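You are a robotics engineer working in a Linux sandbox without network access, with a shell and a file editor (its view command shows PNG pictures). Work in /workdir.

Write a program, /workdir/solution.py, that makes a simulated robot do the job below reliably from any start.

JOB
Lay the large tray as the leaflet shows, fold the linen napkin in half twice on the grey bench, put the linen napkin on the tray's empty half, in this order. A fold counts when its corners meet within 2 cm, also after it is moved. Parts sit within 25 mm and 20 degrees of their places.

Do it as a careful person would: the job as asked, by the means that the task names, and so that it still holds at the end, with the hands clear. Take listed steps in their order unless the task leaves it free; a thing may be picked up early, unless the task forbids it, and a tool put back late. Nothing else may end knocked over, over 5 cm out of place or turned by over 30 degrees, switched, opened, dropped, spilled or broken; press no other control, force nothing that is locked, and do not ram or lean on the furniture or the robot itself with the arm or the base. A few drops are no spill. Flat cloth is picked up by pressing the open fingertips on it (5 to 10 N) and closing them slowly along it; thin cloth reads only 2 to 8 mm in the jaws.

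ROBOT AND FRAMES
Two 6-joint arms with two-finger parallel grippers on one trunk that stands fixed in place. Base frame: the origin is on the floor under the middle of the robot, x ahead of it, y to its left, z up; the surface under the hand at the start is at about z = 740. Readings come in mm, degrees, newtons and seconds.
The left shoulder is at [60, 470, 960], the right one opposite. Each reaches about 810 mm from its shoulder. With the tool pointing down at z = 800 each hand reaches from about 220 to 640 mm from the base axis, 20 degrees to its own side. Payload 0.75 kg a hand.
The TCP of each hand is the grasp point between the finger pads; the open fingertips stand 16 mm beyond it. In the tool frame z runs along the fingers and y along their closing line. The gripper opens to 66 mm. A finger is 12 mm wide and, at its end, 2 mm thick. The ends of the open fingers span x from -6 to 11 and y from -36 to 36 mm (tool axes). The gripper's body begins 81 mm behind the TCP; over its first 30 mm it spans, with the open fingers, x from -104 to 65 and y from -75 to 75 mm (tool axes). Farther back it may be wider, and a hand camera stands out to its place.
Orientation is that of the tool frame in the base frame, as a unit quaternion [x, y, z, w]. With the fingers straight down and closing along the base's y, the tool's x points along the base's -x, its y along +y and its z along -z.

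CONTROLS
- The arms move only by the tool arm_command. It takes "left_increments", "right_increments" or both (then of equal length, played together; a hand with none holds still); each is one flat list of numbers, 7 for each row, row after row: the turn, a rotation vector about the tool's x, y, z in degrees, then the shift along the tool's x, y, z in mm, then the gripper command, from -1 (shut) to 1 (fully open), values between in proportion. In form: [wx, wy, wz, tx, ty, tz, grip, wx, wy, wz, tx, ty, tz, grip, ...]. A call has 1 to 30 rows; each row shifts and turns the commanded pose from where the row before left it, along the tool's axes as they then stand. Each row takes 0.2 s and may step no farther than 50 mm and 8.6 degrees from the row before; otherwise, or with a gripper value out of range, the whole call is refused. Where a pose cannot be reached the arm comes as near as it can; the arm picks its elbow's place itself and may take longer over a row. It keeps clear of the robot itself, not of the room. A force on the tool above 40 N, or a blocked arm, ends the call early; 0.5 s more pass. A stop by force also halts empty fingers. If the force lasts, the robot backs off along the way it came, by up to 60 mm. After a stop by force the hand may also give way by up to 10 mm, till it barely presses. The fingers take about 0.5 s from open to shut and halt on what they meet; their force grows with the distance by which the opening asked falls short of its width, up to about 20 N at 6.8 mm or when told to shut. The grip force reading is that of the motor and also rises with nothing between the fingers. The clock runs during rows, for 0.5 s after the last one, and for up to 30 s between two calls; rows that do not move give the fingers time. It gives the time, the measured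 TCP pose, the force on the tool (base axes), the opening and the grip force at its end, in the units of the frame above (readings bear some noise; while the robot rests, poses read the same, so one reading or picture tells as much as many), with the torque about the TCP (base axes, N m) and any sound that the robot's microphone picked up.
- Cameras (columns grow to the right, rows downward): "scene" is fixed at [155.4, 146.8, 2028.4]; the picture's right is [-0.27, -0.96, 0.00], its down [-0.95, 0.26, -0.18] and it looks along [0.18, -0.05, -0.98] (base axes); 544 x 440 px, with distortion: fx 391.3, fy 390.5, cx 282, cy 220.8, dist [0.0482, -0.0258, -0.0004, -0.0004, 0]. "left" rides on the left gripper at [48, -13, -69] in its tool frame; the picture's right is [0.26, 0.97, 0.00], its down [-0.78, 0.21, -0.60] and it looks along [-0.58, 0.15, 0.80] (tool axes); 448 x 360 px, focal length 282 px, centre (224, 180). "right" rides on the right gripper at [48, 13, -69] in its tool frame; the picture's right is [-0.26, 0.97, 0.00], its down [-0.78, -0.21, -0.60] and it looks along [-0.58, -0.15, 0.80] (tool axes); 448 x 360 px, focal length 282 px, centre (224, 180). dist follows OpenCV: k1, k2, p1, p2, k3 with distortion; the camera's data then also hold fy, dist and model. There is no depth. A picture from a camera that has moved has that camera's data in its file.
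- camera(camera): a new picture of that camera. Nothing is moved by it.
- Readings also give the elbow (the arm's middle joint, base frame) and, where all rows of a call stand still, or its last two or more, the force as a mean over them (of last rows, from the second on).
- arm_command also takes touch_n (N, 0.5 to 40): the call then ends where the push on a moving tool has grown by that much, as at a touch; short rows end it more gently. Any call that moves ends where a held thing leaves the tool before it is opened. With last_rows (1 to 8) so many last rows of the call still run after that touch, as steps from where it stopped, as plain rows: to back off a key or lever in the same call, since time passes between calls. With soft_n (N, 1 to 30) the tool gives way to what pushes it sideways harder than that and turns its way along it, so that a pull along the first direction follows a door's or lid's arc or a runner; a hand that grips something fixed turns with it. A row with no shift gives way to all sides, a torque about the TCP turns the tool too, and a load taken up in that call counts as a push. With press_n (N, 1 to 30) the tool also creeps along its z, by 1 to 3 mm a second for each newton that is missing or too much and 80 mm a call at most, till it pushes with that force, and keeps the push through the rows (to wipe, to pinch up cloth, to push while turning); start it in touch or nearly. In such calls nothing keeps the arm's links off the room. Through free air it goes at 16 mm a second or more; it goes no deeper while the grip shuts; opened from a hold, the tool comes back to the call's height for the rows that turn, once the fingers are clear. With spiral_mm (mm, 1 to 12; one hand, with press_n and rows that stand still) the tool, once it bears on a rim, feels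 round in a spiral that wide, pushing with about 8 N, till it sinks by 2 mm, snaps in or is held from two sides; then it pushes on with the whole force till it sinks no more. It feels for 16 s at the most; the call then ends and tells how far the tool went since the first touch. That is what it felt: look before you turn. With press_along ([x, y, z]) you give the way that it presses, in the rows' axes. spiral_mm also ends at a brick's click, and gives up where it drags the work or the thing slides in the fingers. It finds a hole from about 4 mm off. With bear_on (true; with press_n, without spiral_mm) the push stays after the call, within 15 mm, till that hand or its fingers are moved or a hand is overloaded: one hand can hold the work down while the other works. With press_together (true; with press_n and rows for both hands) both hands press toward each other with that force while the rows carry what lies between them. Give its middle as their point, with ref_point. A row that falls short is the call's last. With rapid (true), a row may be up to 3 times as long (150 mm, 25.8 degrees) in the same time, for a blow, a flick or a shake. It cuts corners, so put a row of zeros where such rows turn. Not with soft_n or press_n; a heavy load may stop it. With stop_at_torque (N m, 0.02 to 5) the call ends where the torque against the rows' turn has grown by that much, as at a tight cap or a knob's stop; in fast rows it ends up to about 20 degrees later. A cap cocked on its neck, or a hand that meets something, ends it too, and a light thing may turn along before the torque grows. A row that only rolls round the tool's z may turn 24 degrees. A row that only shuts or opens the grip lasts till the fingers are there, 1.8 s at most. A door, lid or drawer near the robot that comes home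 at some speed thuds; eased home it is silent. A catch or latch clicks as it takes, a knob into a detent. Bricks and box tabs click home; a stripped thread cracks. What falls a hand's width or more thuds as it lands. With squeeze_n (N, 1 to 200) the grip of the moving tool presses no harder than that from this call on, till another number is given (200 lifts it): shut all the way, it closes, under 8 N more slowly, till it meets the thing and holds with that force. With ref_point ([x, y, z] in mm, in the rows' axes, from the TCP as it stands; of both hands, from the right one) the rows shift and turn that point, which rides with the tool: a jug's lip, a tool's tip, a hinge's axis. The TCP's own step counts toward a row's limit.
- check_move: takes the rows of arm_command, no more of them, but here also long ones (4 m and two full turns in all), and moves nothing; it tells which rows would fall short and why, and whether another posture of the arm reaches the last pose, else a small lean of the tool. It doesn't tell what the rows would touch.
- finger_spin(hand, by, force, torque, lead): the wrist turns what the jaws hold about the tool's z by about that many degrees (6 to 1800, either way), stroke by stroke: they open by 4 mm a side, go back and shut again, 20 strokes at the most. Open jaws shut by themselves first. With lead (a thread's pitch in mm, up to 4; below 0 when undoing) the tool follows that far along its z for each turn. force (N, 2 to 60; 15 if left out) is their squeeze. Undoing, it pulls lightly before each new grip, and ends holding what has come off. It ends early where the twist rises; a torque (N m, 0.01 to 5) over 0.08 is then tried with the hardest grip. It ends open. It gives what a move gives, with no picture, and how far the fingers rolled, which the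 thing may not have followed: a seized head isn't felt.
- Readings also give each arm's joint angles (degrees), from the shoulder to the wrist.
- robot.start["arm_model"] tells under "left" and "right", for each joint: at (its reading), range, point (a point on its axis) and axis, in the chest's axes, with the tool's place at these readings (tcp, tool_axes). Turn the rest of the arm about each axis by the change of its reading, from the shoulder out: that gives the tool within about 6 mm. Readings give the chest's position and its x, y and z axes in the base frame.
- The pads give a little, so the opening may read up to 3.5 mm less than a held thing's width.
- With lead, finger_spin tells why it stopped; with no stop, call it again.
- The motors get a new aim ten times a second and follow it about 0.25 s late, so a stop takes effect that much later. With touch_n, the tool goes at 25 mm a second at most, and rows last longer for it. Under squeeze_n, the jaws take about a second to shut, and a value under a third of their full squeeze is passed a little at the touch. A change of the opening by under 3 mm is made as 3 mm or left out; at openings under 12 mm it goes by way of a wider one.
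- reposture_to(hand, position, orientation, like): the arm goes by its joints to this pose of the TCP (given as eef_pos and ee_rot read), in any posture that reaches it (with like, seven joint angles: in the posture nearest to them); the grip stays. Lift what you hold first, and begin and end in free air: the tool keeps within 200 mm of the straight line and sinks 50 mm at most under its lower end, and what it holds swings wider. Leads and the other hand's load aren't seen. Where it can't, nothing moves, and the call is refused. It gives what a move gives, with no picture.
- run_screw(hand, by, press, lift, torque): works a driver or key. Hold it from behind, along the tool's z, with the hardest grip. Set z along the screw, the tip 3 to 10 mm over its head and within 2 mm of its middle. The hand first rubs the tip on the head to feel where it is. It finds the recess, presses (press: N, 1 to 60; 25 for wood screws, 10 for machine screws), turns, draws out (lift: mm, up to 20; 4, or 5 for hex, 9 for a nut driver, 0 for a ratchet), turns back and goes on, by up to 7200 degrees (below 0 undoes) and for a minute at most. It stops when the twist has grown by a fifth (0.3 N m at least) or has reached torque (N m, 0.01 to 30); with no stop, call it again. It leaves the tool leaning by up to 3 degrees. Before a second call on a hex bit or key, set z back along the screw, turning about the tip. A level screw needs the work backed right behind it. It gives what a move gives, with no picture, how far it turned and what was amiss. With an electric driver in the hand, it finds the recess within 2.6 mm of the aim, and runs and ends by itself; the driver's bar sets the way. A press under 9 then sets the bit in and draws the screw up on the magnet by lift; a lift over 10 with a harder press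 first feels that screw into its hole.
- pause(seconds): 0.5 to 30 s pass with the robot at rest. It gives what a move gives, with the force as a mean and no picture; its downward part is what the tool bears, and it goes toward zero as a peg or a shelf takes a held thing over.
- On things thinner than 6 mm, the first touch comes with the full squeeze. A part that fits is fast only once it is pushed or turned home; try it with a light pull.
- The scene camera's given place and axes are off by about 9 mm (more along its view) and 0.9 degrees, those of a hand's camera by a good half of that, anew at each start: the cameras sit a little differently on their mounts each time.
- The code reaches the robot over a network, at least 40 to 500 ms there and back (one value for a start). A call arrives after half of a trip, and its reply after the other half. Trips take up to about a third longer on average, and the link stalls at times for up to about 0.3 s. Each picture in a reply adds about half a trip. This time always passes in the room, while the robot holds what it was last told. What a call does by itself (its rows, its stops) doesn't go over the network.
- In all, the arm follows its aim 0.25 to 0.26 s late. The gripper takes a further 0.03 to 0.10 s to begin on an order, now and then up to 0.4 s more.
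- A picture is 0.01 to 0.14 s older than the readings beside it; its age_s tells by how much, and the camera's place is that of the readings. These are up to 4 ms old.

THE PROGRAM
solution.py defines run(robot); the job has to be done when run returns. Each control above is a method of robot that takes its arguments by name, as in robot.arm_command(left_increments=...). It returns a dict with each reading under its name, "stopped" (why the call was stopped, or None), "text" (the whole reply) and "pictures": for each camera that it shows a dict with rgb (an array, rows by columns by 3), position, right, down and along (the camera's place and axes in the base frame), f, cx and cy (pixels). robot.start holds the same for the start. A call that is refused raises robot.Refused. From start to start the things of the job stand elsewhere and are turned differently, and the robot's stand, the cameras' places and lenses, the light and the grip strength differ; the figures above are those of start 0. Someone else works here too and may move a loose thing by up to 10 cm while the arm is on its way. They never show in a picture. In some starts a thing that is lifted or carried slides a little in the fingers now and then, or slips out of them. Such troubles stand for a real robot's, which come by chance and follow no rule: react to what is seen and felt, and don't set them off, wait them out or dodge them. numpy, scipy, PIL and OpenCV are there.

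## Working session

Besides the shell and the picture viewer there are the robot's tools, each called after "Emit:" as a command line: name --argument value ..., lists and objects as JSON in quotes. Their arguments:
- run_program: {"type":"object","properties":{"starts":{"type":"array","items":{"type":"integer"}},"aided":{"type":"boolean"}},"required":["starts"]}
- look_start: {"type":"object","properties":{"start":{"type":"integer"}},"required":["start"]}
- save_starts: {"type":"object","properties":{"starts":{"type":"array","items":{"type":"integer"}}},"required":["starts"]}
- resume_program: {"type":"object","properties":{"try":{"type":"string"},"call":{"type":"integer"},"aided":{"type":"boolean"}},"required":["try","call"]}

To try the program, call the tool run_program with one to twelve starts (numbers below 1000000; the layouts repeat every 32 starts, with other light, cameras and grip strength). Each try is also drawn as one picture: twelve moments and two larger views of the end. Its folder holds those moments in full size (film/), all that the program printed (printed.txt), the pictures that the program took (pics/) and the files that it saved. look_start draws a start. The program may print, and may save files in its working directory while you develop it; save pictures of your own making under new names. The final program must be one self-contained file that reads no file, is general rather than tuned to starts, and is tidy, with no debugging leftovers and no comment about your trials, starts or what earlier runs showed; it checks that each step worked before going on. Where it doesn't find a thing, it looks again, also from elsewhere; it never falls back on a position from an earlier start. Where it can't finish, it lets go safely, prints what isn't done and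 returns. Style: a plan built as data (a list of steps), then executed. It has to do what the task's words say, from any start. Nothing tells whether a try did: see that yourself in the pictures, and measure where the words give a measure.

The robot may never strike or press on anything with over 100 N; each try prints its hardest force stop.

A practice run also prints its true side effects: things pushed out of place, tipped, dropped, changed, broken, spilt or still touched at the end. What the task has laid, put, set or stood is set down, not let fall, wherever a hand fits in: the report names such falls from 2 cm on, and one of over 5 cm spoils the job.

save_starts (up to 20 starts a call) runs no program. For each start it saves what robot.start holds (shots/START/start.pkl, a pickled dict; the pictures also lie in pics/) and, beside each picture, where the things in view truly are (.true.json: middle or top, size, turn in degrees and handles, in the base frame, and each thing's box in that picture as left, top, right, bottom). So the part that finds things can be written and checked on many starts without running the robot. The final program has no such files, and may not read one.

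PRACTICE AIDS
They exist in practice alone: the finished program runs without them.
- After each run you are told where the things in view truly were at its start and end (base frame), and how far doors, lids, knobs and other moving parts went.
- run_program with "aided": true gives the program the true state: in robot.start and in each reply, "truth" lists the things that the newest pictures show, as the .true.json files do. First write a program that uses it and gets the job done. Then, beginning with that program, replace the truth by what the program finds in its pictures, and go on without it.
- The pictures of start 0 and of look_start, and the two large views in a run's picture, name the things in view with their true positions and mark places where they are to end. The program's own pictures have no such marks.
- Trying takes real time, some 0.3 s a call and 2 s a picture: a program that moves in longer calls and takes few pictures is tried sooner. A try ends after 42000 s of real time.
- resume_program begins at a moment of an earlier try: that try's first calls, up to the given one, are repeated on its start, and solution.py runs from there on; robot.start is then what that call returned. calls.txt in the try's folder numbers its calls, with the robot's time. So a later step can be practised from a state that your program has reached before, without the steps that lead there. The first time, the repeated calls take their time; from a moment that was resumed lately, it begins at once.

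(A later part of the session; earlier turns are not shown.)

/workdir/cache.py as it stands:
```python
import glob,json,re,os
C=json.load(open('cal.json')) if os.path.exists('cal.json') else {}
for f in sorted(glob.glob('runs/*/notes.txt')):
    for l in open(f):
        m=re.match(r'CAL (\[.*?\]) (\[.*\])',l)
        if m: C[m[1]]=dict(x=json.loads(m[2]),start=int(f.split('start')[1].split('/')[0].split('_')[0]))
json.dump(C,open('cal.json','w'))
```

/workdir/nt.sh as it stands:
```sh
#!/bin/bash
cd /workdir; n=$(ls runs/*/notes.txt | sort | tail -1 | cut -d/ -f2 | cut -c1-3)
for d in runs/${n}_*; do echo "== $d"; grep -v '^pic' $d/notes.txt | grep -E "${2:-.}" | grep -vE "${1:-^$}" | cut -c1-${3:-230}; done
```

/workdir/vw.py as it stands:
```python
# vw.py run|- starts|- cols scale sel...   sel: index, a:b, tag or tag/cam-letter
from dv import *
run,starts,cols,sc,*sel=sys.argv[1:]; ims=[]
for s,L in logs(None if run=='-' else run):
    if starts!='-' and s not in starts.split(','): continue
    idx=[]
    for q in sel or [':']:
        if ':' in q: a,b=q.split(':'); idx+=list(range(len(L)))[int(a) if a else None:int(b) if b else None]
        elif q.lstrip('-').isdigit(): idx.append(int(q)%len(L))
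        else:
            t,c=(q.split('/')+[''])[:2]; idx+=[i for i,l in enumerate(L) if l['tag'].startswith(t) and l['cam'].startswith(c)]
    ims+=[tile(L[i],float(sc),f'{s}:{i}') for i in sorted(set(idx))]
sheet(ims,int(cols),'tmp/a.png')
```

```bash
cd /workdir; ./nt.sh 'napkin  |napkin pinched|^\[|^  File|^    ' . 170;  python3 vw.py - - 8 0.55 slid/r 2shut 2hang 2end/r 3shut 3drag2 3end
```

```text
== runs/015_start1
variant 3 30 22 18 25
plan 139 [380. -50. 740.] 92.05 -30.0 [np.float64(12.0), np.float64(12.0)] ease [8.2 9.7 9. ]
1 pitches [12.  16.2 12.   7.6]
pinch left level -0.2 slide [ 5.6 -2.9  0.3] w 1.7 None
pinch right level -0.01 slide [7.2 5.2 0.1] w 1.7 None
  napkin 1end [[486, 88, 740], [487, -190, 740], [495, -193, 741], [486, 87, 741]] 755.0 0.45
RESULT1 [ 0. -1.  1.] [ 8. -3.  1.]
slide left 220.0 0.0 5.09
slide right 260.0 20.0 1.62
Traceback (most recent call last):
Refused: row 1 steps farther than a row can; nothing moved
== runs/015_start129
variant -7 30 28 22 45
plan 139 [380. -50. 740.] 92.05 -30.0 [np.float64(12.0), np.float64(12.0)] ease [8.2 9.7 9. ]
1 pitches [12.  16.2 12.   7.6]
pinch left level -0.62 slide [ 1.9 -1.5 -0.2] w 1.5 None
pinch right level -0.6 slide [ 2.5  0.5 -1.1] w 1.5 None
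  napkin 1end [[492, 89, 740], [497, -191, 740], [495, -193, 741], [493, 87, 741]] 749.0 0.46
RESULT1 [ 1. -2.  1.] [-2. -2.  1.]
slide left 220.0 0.0 4.98
slide right 260.0 20.0 1.65
slid [(array([111.5,  77.3,  -1.4]), array([ 11.3, -11.1,   5.5])), (array([-117.9, -157.2,   -2.1]), array([-6.6, -1.5, 14.1]))] None
  napkin slid [[489, 91, 740], [501, -189, 740], [499, -192, 741], [490, 88, 741]] 748.0 0.47
RESULT_slid [ 1. -3.  1.] [-2. -3.  1.]
plan 49 [420.  25. 740.] 77.15 20.0 [np.float64(36.0), np.float64(36.0)] ease [2.2 4.9 9. ]
2 pitches [ 36.  -11.8  36.    7.5]
Traceback (most recent call last):
<run_path>.Trouble: pinch
== runs/015_start161
variant 1.5 44 22 22 70
plan 139 [420. -50. 740.] 92.05 20.0 [np.float64(12.0), np.float64(12.0)] ease [8.5 8.5 9. ]
1 pitches [12.  16.2 12.   7.6]
pinch left level -0.62 slide [ 3.4 -2.3 -0.9] w 1.5 None
pinch right level -1.1 slide [ 2.4 -0.4 -0.7] w 0.9 None
  napkin 1end [[323, 142, 742], [297, -122, 748], [479, 28, 740], [367, 153, 740]] 794.0 0.48
RESULT1 [44. 11. -2.] [182. 150.  -8.]
slide left 100.0 20.0 1.79
slide right 160.0 0.0 6.87
Traceback (most recent call last):
Refused: row 1 steps farther than a row can; nothing moved
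== runs/015_start33
variant -4 40 22 18 45
plan 139 [420. -50. 740.] 92.05 20.0 [np.float64(12.0), np.float64(12.0)] ease [8.2 8.5 9. ]
1 pitches [12.  16.2 12.   7.6]
pinch left level -0.64 slide [ 1.9 -1.7  0.8] w 0.0 None
pinch right level -0.47 slide [ 2.8  2.3 -0.7] w 1.7 None
pinch left level 0.43 slide [ 7.2 -7.6  0.4] w 1.8 None
  napkin 1end [[304, 88, 740], [314, -188, 740], [316, -160, 740], [419, 84, 740]] 763.0 0.45
RESULT1 [115.  -4.   0.] [ 2. 28.  0.]
slide left 80.0 20.0 1.8
slide right 140.0 0.0 6.51
slid [(array([ 0.7, -0.3,  0.3]), array([-16.3,  16.7,   7.2])), (array([ 4.3,  1.8, -1. ]), array([ -2.8, -12.1,   7.5]))] None
  napkin slid [[547, 79, 747], [272, 46, 740], [294, 47, 740], [556, -4, 740]] 766.0 0.35
RESULT_slid [  9. -83.  -7.] [22.  1.  0.]
plan 147 [420. -25. 740.] 88.08 20.0 [np.float64(36.0), np.float64(36.0)] ease [4.9 4.9 9. ]
2 pitches [36.   7.5 36.   7.5]
pinch left level -0.48 slide [ 5.3 -4.2  1.4] w 1.7 None
pinch right level -0.14 slide [ 8.9  0.  -1. ] w 0.0 None
pinch right level -0.29 slide [ 9.  -2.4 -0.7] w 0.0 None
pinch right level -0.29 slide [ 9.5  1.  -0.9] w 0.0 None
Traceback (most recent call last):
<run_path>.Trouble: lost [1.7, 0.0]
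== runs/015_start65
variant 6 36 28 18 70
plan 140 [380. -50. 740.] 92.05 -30.0 [np.float64(12.0), np.float64(12.0)] ease [8.2 9.7 9. ]
1 pitches [12.  16.2 12.   7.6]
pinch left level -0.25 slide [ 3.5 -4.8 -1. ] w 1.5 None
pinch right level 0.15 slide [ 8.4  2.6 -0.1] w 1.5 None
  napkin 1end [[491, 91, 740], [489, -189, 740], [484, -186, 741], [477, 94, 742]] 763.0 0.47
RESULT1 [-14.   3.   2.] [-5.  3.  1.]
slide left 220.0 0.0 4.9
slide right 260.0 20.0 1.67
Traceback (most recent call last):
Refused: row 1 steps farther than a row can; nothing moved
== runs/015_start97
variant 3 36 16 22 25
plan 139 [420. -50. 740.] 92.05 20.0 [np.float64(12.0), np.float64(12.0)] ease [8.5 8.5 9. ]
1 pitches [12.  16.2 12.   7.6]
pinch left level -0.69 slide [ 3.2 -0.3 -1.3] w 1.6 None
pinch right level -0.89 slide [ 1.7  1.7 -0.2] w 1.6 None
  napkin 1end [[292, 82, 740], [308, -198, 740], [317, -197, 740], [302, 82, 740]] 752.0 0.5
RESULT1 [10.  0.  0.] [9. 1. 0.]
slide left 100.0 20.0 2.33
slide right 160.0 0.0 5.85
Traceback (most recent call last):
Refused: row 1 steps farther than a row can; nothing moved
```

```bash
cd /workdir && ls && wc -l src/*.py exp.py && cat mk.sh nt.sh
```

```text
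an1.py
an2.py
an3.py
an4.py
cache.py
cal.json
cam.py
dv.py
exp.py
lay.py
lib0.py
lib1.py
mk.sh
nt.sh
pics
pre.py
runs
sheet.py
shots
solution.py
src
start0
t1.py
t2.py
t3.py
t4.py
t5.py
t6.py
t7.py
tmp
vw.py
  326 src/a_base.py
   86 src/b_see.py
   60 src/c_cal.py
  117 src/d_cloth.py
   43 src/y_dev.py
   72 exp.py
  704 total
#!/bin/bash
cd /workdir; python3 cache.py; cat src/[a-x]_*.py src/y_dev.py ${1:-exp.py} > solution.py; python3 -c "
import ast,json
s=open('solution.py').read().replace('__CAL__',repr(json.load(open('cal.json')))); ast.parse(s); open('solution.py','w').write(s)"
#!/bin/bash
cd /workdir; n=$(ls runs/*/notes.txt | sort | tail -1 | cut -d/ -f2 | cut -c1-3)
for d in runs/${n}_*; do echo "== $d"; grep -v '^pic' $d/notes.txt | grep -E "${2:-.}" | grep -vE "${1:-^$}" | cut -c1-${3:-230}; done
```

```bash
cd /workdir && cat src/a_base.py
```

```text
import copy

import cv2
import numpy as np
from scipy import ndimage
from scipy.optimize import least_squares
from scipy.spatial.transform import Rotation

X, Y, Z = np.eye(3)
BENCH_Z = 740.0
NAPKIN_SIDE = 280.0
TIP = 16.0
FRICTION = np.array([0.15, 0.9, 0.42, 0.15, 0.2, 0.12])


class Trouble(Exception):
    """A step cannot go on as planned."""


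def vec(*values):
    return np.array(values, float)


def unit(v):
    return v / np.linalg.norm(v, axis=-1, keepdims=True)


def spin(axis, degrees):
    """Rotation matrices about a unit axis; both may be arrays."""
    cross = np.cross(np.eye(3), axis[..., None, :])
    angle = np.radians(degrees)[..., None, None]
    return np.eye(3) + np.sin(angle) * cross + (1 - np.cos(angle)) * (cross @ cross)


def turn(rotation_vector):
    return Rotation.from_rotvec(np.radians(rotation_vector)).as_matrix()


def turn_of(matrix):
    return np.degrees(Rotation.from_matrix(matrix).as_rotvec())


def heading(v):
    return np.degrees(np.arctan2(v[..., 1], v[..., 0]))


def polar(degrees):
    a = np.radians(degrees)
    return np.stack([np.cos(a), np.sin(a), np.zeros_like(a)], -1)


def wrap(degrees, period=360.0):
    return (degrees + period / 2) % period - period / 2


def at_height(point, z):
    return point * (X + Y) + Z * z


def gap(a, b):
    """Distance as seen from above."""
    return np.linalg.norm((a - b)[..., :2], axis=-1)


def tool(yaw, pitch=0.0, roll=0.0):
    """Fingers down, swung by pitch toward the heading yaw, then rolled about themselves."""
    return spin(Z, yaw) @ spin(Y, 180 - pitch) @ spin(Z, roll)


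def row_count(start, end, step, swing):
    shift, angle = np.linalg.norm(end[0] - start[0]), np.linalg.norm(turn_of(start[1].T @ end[1]))
    return int(np.ceil(max(shift / step, angle / swing, 1)))


def between(start, end, count):
    """Evenly spaced poses after the start, up to the end."""
    whole = turn_of(start[1].T @ end[1])
    return [(start[0] + (end[0] - start[0]) * t, start[1] @ turn(whole * t)) for t in np.arange(1, count + 1) / count]


class View:
    """A picture together with its camera's lens and place."""

    def __init__(self, picture):
        self.rgb = np.asarray(picture["rgb"], np.float32)
        self.origin = np.array(picture["position"], float)
        u, _, vt = np.linalg.svd(np.column_stack([picture["right"], picture["down"], picture["along"]]))
        self.axes = u @ vt
        self.lens = np.array([[picture["f"], 0, picture["cx"] - 0.5],
                              [0, picture.get("fy", picture["f"]), picture["cy"] - 0.5], [0, 0, 1.0]])
        self.distortion = np.array(picture.get("dist", np.zeros(5)), float)

    def placed(self, origin, axes):
        view = copy.copy(self)
        view.origin, view.axes = origin, axes
        return view

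    def shifted(self, change):
        return self.placed(self.origin + change[:3], turn(change[3:6]) @ self.axes)

    def project(self, points):
        q = (points - self.origin) @ self.axes
        depth = np.maximum(q[..., 2], 1.0)
        x, y = q[..., 0] / depth, q[..., 1] / depth
        k1, k2, p1, p2, k3 = self.distortion
        r = np.minimum(x * x + y * y, 1.5)
        scale = 1 + r * (k1 + r * (k2 + r * k3))
        u = x * scale + 2 * p1 * x * y + p2 * (r + 2 * x * x)
        v = y * scale + 2 * p2 * x * y + p1 * (r + 2 * y * y)
        return np.stack([u, v], -1) * self.lens.diagonal()[:2] + self.lens[:2, 2]

    def rays(self, pixels):
        pixels = np.asarray(pixels, float)
        flat = cv2.undistortPoints(pixels.reshape(-1, 1, 2), self.lens, self.distortion).reshape(pixels.shape)
        return np.concatenate([flat, np.ones(pixels.shape[:-1] + (1,))], -1) @ self.axes.T

    def onto(self, pixels, z):
        rays = self.rays(pixels)
        return self.origin + rays * ((z - self.origin[2]) / rays[..., 2:])


def sample(image, pixels):
    """The image's values at the pixels; NaN outside of it."""
    grid = np.clip(pixels, -9999, 9999).astype(np.float32).reshape(len(pixels), -1, 2)
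    values = cv2.remap(np.ascontiguousarray(image, np.float32), grid, None, cv2.INTER_LINEAR, borderValue=(np.nan,) * 3)
    return values.reshape(pixels.shape[:-1] + image.shape[2:])


class Block:
    """An upright box with rounded corners that the hands keep away from."""

    def __init__(self, centre, yaw, size, top, radius=0.0):
        self.centre, self.axes, self.top, self.radius = centre, spin(Z, yaw), top, radius
        self.half = np.array(size) / 2 - radius

    def beside(self, points):
        """Distance as seen from above; below 0 inside."""
        out = np.abs(((points - self.centre) @ self.axes)[..., :2]) - self.half
        return np.linalg.norm(np.maximum(out, 0), axis=-1) + np.minimum(out.max(-1), 0) - self.radius

    def distance(self, points):
        return np.maximum(self.beside(points), points[..., 2] - self.top)


PLATFORM = Block(vec(-115, 0, 0), 0, (600, 1300), 842)


def hull(position, axes, opening=66.0):
    """Points on the outside of a hand: both fingers first, then the body, the camera and the wrist."""
    fingers = [(x * (1 + back / 50), side * (opening / 2 + 3 + min(back / 2, 40)), TIP - back)
               for back in (0, 20, 45, 70) for x in (-6, 11) for side in (-1, 1)]
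    rail = [(x, y, z) for x in (-30, 30) for y in (-75, -40, 0, 40, 75) for z in (-81, -115)]
    cameras = [(x, y, z) for x, front in ((65, -62), (-65, -81), (-104, -81)) for y in (-30, 0, 30) for z in (front, -140)]
    wrist = [(x, y, -200) for x in (-45, 45) for y in (-45, 45)]
    return position[..., None, :] + np.array(fingers + rail + cameras + wrist) @ np.swapaxes(axes, -1, -2)


def clearance(position, axes, blocks, opening=66.0):
    """How near a hand at these poses comes to the blocks, or its body to the bench."""
    points = hull(position, axes, opening)
    gaps = [block.distance(points).min(-1) for block in (PLATFORM, *blocks)]
    return np.min([points[..., 16:, 2].min(-1) - BENCH_Z, *gaps], axis=0)


class Arm:
    """One arm: its kinematics, its calibration, what it was told and what it reads."""

    def __init__(self, name, start):
        self.name = name
        self.side = 1.0 if name == "left" else -1.0
        model = start["arm_model"][name]
        points = np.array(model["point"])
        self.shoulder = points[1] + start["chest position"]
        upper = points[3] - points[1]
        self.upper = np.linalg.norm(upper)
        self.forearm = np.linalg.norm(points[5] - points[3])
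        self.hand = np.linalg.norm(model["tcp"] - points[5])
        self.bend = np.degrees(np.arctan2(upper @ np.cross(model["axis"][1], Z), upper[2])) - model["at"][1]
        self.limits = np.delete(model["range"], 2, axis=0)
        self.errors, self.sag, self.lean = np.zeros(12), np.zeros(6), np.zeros(6)
        self.read(start)
        self.aim, self.grip = self.reading, 1.0
        camera = View(start["pictures"][name])
        self.mount = self.reading[1].T @ (camera.origin - self.reading[0]), self.reading[1].T @ camera.axes

    def read(self, reply):
        name = self.name
        self.reading = np.array(reply[name + "_eef_pos"], float), Rotation.from_quat(reply[name + "_ee_rot"]).as_matrix()
        self.angles = np.delete(reply[name + "_joint angles"], 2)
        self.width = reply[name + "_width"]
        self.force = np.array(reply.get(name + "_mean force", reply[name + "_contact_force"]))

    def pose_at(self, q):
        """The tool's position and axes at these joint angles."""
        q = np.moveaxis(q, -1, 0)
        swing = spin(Z, -self.side * q[0])
        upper, forearm = swing @ spin(Y, q[1] + self.bend), swing @ spin(Y, q[1] + q[2])
        axes = forearm @ spin(Z, -self.side * q[3]) @ spin(Y, q[4]) @ spin(Z, -self.side * q[5])
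        return self.shoulder + upper[..., 2] * self.upper + forearm[..., 2] * self.forearm + axes[..., 2] * self.hand, axes

    def joints(self, position, axes):
        """Joint angles for tool poses; too far away, those of the arm stretched out toward them."""
        wrist = position - self.hand * axes[..., 2] - self.shoulder
        span, swing = np.linalg.norm(wrist, axis=-1), heading(wrist)
        lean = np.degrees(np.arccos(wrist[..., 2] / span))

        def corner(near, far):
            return np.degrees(np.arccos(np.clip((near ** 2 + span ** 2 - far ** 2) / (2 * near * span), -1, 1)))
        up, fore = lean - corner(self.upper, self.forearm), lean + corner(self.forearm, self.upper)
        m = np.swapaxes(spin(Z, swing) @ spin(Y, fore), -1, -2) @ axes
        pitch = np.degrees(np.arccos(np.clip(m[..., 2, 2], -1, 1)))
        roll = heading(m[..., 2, :] * vec(-1, 1, 0))
        return np.stack([-self.side * swing, up - self.bend, fore - up + self.bend,
                         -self.side * heading(m[..., 2]), pitch, -self.side * roll], -1)

    def slack(self, position, axes):
        """Degrees left to the nearest joint limit or singular posture at these poses; below 0 out of reach."""
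        q = self.joints(position, axes) - self.errors[:6]
        singular = np.stack([(q[..., 2] - self.bend - 12) / 2, q[..., 4] - 8, 120 - abs(q[..., 3])], -1)
        return np.concatenate([q - self.limits[:, 0], self.limits[:, 1] - q, singular], -1).min(-1)

    def corrected(self, pose, q, offsets):
        """The pose to which the joint offsets move a pose that is read at the angles q."""
        p0, axes0 = self.pose_at(q)
        p1, axes1 = self.pose_at(q + offsets)
        return pose[0] + p1 - p0, axes1 @ axes0.T @ pose[1]

    @property
    def pose(self):
        """Where the tool really is."""
        return self.corrected(self.reading, self.angles, self.errors[:6])

    def aim_for(self, q):
        """The aim that brings the joints to rest at the readings q, against their sag and friction."""
        return self.pose_at(q + self.sag + self.lean * FRICTION)

    def aims_along(self, poses):
        """The present aim, then those that take the tool through the poses."""
        aims, before = [self.aim], self.joints(*self.reading)
        for pose in poses:
            q = self.joints(*pose) - self.errors[:6]
            self.lean = np.clip(self.lean + wrap(q - before) / 0.15, -1, 1)
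            aims.append(self.aim_for(q))
            before = q
        return aims

    def learn_sag(self):
        self.sag = np.clip(wrap(self.joints(*self.aim) - self.joints(*self.reading)) - self.lean * FRICTION, -4, 4)

    def calibrated(self, view, q, errors):
        """The view of the hand's camera, put where it really was."""
        axes = view.axes @ self.mount[1].T
        position, axes = self.corrected((view.origin - axes @ self.mount[0], axes), q, errors[:6])
        view = view.placed(position + axes @ (self.mount[0] + errors[6:9]), axes @ turn(errors[9:12]) @ self.mount[1])
        view.tool = position, axes
        return view


class Rig:
    """Both arms and the cameras, driven in calibrated base coordinates."""

    def __init__(self, robot):
        self.robot = robot
        self.left, self.right = Arm("left", robot.start), Arm("right", robot.start)
        self.arms = self.left, self.right
        self.scene_error = np.zeros(6)

    def other(self, arm):
        return self.left if arm is self.right else self.right

    def send(self, rows, **options):
        """Plays rows of (position, axes, grip) as the arms' aims; returns why it stopped, if it did."""
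        for first in range(0, len(next(iter(rows.values()))), 30):
            increments = {}
            for arm, poses in rows.items():
                numbers = []
                for position, axes, grip in poses[first:first + 30]:
                    numbers += [*turn_of(arm.aim[1].T @ axes), *(arm.aim[1].T @ (position - arm.aim[0])), grip]
                    arm.aim, arm.grip = (position, axes), grip
                increments[arm.name + "_increments"] = [float(n) for n in numbers]
            self.reply = self.robot.arm_command(**increments, **options)
            for arm in self.arms:
                arm.read(self.reply)
            if self.reply["stopped"] or "press_n" in options:
                for arm in rows:
                    arm.aim = arm.aim_for(arm.joints(*arm.reading))
            if self.reply["stopped"]:
                return self.reply["stopped"]
        return None

    def follow(self, paths, step=30.0, swing=6.0, rest=1, touching=False, **options):
        """Moves the arms together through their lists of (position, axes), at most step mm and swing degrees a row."""
        poses = {arm: [arm.pose] for arm in paths}
        for k in range(len(next(iter(paths.values())))):
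            legs = {arm: (poses[arm][-1], path[k]) for arm, path in paths.items()}
            count = max(row_count(*leg, step, swing) for leg in legs.values())
            for arm, leg in legs.items():
                poses[arm] += between(*leg, count)
        aims = {arm: arm.aims_along(poses[arm][1:]) for arm in paths}
        rows = {arm: [] for arm in paths}
        for k in range(1, len(next(iter(aims.values())))):
            count = max(row_count(aims[arm][k - 1], aims[arm][k], 48, 8.3) for arm in paths)
            for arm in paths:
                rows[arm] += [(*pose, arm.grip) for pose in between(aims[arm][k - 1], aims[arm][k], count)]
        stopped = self.send({arm: rows[arm] + rows[arm][-1:] * rest for arm in paths}, **options)
        if not stopped and not touching:
            for arm in paths:
                arm.learn_sag()
        return stopped

    def move(self, arm, position, axes=None, **options):
        return self.follow({arm: [(position, arm.pose[1] if axes is None else axes)]}, **options)

    def jaws(self, arms, *widths, rest=2, **options):
        """Takes the fingers through these openings in mm, one a row."""
        grips = [np.clip(width / 33.0 - 1, -1, 1) for width in (*widths, *widths[-1:] * rest)]
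        return self.send({arm: [(*arm.aim, grip) for grip in grips] for arm in arms}, **options)

    def picture(self, name):
        return View(self.robot.camera(camera=name)["pictures"][name])

    def look(self, arm=None):
        """A new calibrated view from a hand's camera, or from the scene camera."""
        if arm is None:
            return self.picture("scene").shifted(self.scene_error)
        return arm.calibrated(self.picture(arm.name), arm.angles, arm.errors)
```

```bash
cd /workdir && cat src/b_see.py src/c_cal.py
```

```text
def grid(centre, reach, cell, z):
    xs, ys = (np.arange(-r, r + cell / 2, cell) + c for c, r in zip(centre[:2], np.broadcast_to(reach, 2)))
    return np.stack([*np.meshgrid(xs, ys, indexing="ij"), np.full((len(xs), len(ys)), z)], -1)


def bench_grey(view):
    """The colour that the bare bench has in this view."""
    seen = sample(view.rgb, view.project(grid((560, 0), (300, 500), 8.0, BENCH_Z))).reshape(-1, 3)
    seen = seen[np.isfinite(seen[:, 0])]
    seen = seen[(seen.max(1) < 1.45 * seen.min(1)) & (seen.min(1) > 55)]
    return np.percentile(seen, 35, axis=0)


def square(centre, yaw, side=NAPKIN_SIDE):
    return centre + polar(yaw + vec(45, 135, 225, 315)) * side / np.sqrt(2)


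def match(evidence, points, outline, yaws, ring=20.0):
    """Place and turn at which the evidence best fills an outline and leaves a ring around it empty."""
    cell = points[1, 0, 0] - points[0, 0, 0]
    half = int((np.linalg.norm(outline[:, :2], axis=1).max() + ring) / cell) + 2
    best = -np.inf, None, None
    for yaw in yaws:
        inside = np.zeros((2 * half + 1,) * 2, np.uint8)
        cv2.fillPoly(inside, [np.int32(((outline @ turn(Z * yaw).T)[:, 1::-1] / cell + half) * 16)], 1, shift=4)
        around = (ndimage.distance_transform_edt(1 - inside) * cell <= ring) & (inside == 0)
        kernel = (inside / inside.sum() - around / around.sum()) / 2
        score = cv2.filter2D(evidence.astype(np.float32), -1, kernel.astype(np.float32), borderType=cv2.BORDER_CONSTANT)
        index = np.unravel_index(score.argmax(), score.shape)
        if score[index] > best[0]:
            best = score[index], points[index], yaw
    return best


def along(corners, count):
    """Points on the sides of a polygon, and the directions that lead out of it there."""
    ends = np.roll(corners, -1, axis=0)
    t = np.linspace(0.04, 0.96, count)[:, None, None]
    points = (corners * (1 - t) + ends * t).transpose(1, 0, 2).reshape(-1, 3)
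    return points, np.repeat(unit(ends - corners), count, axis=0)


def find_edges(view, image, points, tangents, reach, least):
    """Looks across a counter-clockwise outline for where the image falls off most steeply toward the outside."""
    pixels = view.project(points)
    ahead = unit(view.project(points + tangents) - pixels + 1e-9)
    normals = np.stack([-ahead[:, 1], ahead[:, 0]], 1)
    offsets = np.arange(-reach - 1, reach + 1.01, 0.25)
    profile = sample(image, pixels[:, None] + offsets[:, None] * normals[:, None])
    fall = np.nan_to_num(profile[:, :-8] - profile[:, 8:])
    peak = fall.argmax(1)
    good = (fall.max(1) > least) & (peak > 0) & (peak < fall.shape[1] - 1)
    return pixels + offsets[4:-4][peak, None] * normals, normals, good


def whiteness(view, stripe=11):
    """Brightness relative to the bench; NaN where the dark robot hides the view."""
    level = cv2.GaussianBlur((view.rgb / bench_grey(view)).mean(2), (0, 0), 0.7)
    level = cv2.morphologyEx(level, cv2.MORPH_CLOSE, cv2.getStructuringElement(cv2.MORPH_ELLIPSE, (stripe, stripe)))
    level[ndimage.binary_dilation(level < 0.55, iterations=2)] = np.nan
    return level


def napkin_edges(view, centre=(480, 0), reach=(330, 560)):
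    """Finds the napkin lying open. Returns its middle, its turn and its edges in the picture, or None."""
    level = whiteness(view)
    points = grid(centre, np.add(reach, 220), 5.0, BENCH_Z)
    evidence = np.nan_to_num(np.clip((sample(level, view.project(points)) - 1.22) / 0.12, -1, 1))
    score, middle, yaw = match(evidence, points, square(np.zeros(3), 0), range(-45, 45, 3))
    if score < 0.4:
        return None
    outline, tangents = along(square(middle, yaw), 30)
    change = np.zeros(6)
    pixel = view.lens[0, 0] / np.linalg.norm(view.origin - middle)
    for reach in (max(4, 22 * pixel), max(3, 8 * pixel), 2):
        edges, normals, good = find_edges(view.shifted(change), np.minimum(level, 1.5), outline, tangents, reach, 0.1)

        def misfit(x):
            return np.r_[((view.shifted(x).project(outline) - edges) * normals).sum(1)[good], x[:3] / 30, x[3:] / 4]
        change = least_squares(misfit, change, loss="soft_l1", f_scale=0.4).x
    good &= np.abs(((view.shifted(change).project(outline) - edges) * normals).sum(1)) < 1
    if np.sort(good.reshape(4, -1).sum(1))[1] < 6 or good.sum() < 45:
        return None
    return dict(middle=middle, yaw=yaw, edges=edges, normals=normals, good=good, score=score)


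def park_pose(arm):
    return vec(300, arm.shoulder[1], 1040), tool(0)


def viewpoint(arm, target, distance, yaw, pitch, roll=0.0, row=-0.15):
    """A pose from which the hand's camera has the target in the open part of its picture."""
    toward = heading(target - arm.shoulder)
    for lean in range(0, 50, 5):
        axes = turn(-np.cross(Z, polar(toward)) * lean) @ tool(yaw, pitch, roll)
        sight = axes @ unit(arm.mount[1] @ vec(0, row, 1))
        position = target - sight * distance - axes @ arm.mount[0]
        if arm.slack(position, axes) > 6:
            return position, axes
    return None


def fit_calibration(rig, sightings, middle, yaw):
    """Joint offsets, camera mounts and the scene camera's place, from pictures of the napkin lying still."""
    spread = np.r_[np.tile([0.7, 0.3, 0.3, 2.5, 1.5, 3, 5, 5, 5, 0.4, 0.4, 0.4], 2), 6, 6, 10, 0.6, 0.6, 0.6]

    def misfits(x):
        result = []
        for arm, view, q, found in sightings:
            if arm is None:
                view = view.shifted(x[24:30])
            else:
                view = arm.calibrated(view, q, x[:12] if arm is rig.left else x[12:24])
            quarter = round((found["yaw"] - yaw) / 90) * 90
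            outline = along(square(middle + vec(x[30], x[31], 0.5), yaw + x[32] + quarter), 30)[0]
            result.append(((view.project(outline) - found["edges"]) * found["normals"]).sum(1)[found["good"]])
        return result

    x = least_squares(lambda x: np.concatenate([*misfits(x), x[:30] / spread]), np.zeros(33), loss="soft_l1").x
    return x, [np.sqrt(np.mean(m ** 2)) for m in misfits(x)]


def calibrate(rig):
    rig.follow({arm: [park_pose(arm)] for arm in rig.arms})
    scene = rig.picture("scene")
    found = napkin_edges(scene)
    middle, yaw = found["middle"], found["yaw"]
    sightings = [(None, scene, None, found)]
    for arm in rig.arms:
        toward = heading(middle - arm.shoulder)
        for swing, pitch, roll in ((0, 28, 0), (60, 0, 0), (0, 0, 0), (-60, 0, 0)):
            pose = viewpoint(arm, middle, 400, toward + swing * arm.side, pitch, roll)
            if pose is None:
                continue
            rig.move(arm, *pose, rest=4)
            view = rig.picture(arm.name)
            found = napkin_edges(view, middle, 60)
            if found:
                sightings.append((arm, view, arm.angles, found))
        rig.move(arm, *park_pose(arm))
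    x, misfit = fit_calibration(rig, sightings, middle, yaw)
    rig.left.errors, rig.right.errors, rig.scene_error = x[:12], x[12:24], x[24:30]
    note("calibration", x, np.round(misfit, 2).tolist())
    return middle + vec(x[30], x[31], 0), yaw + x[32]
```

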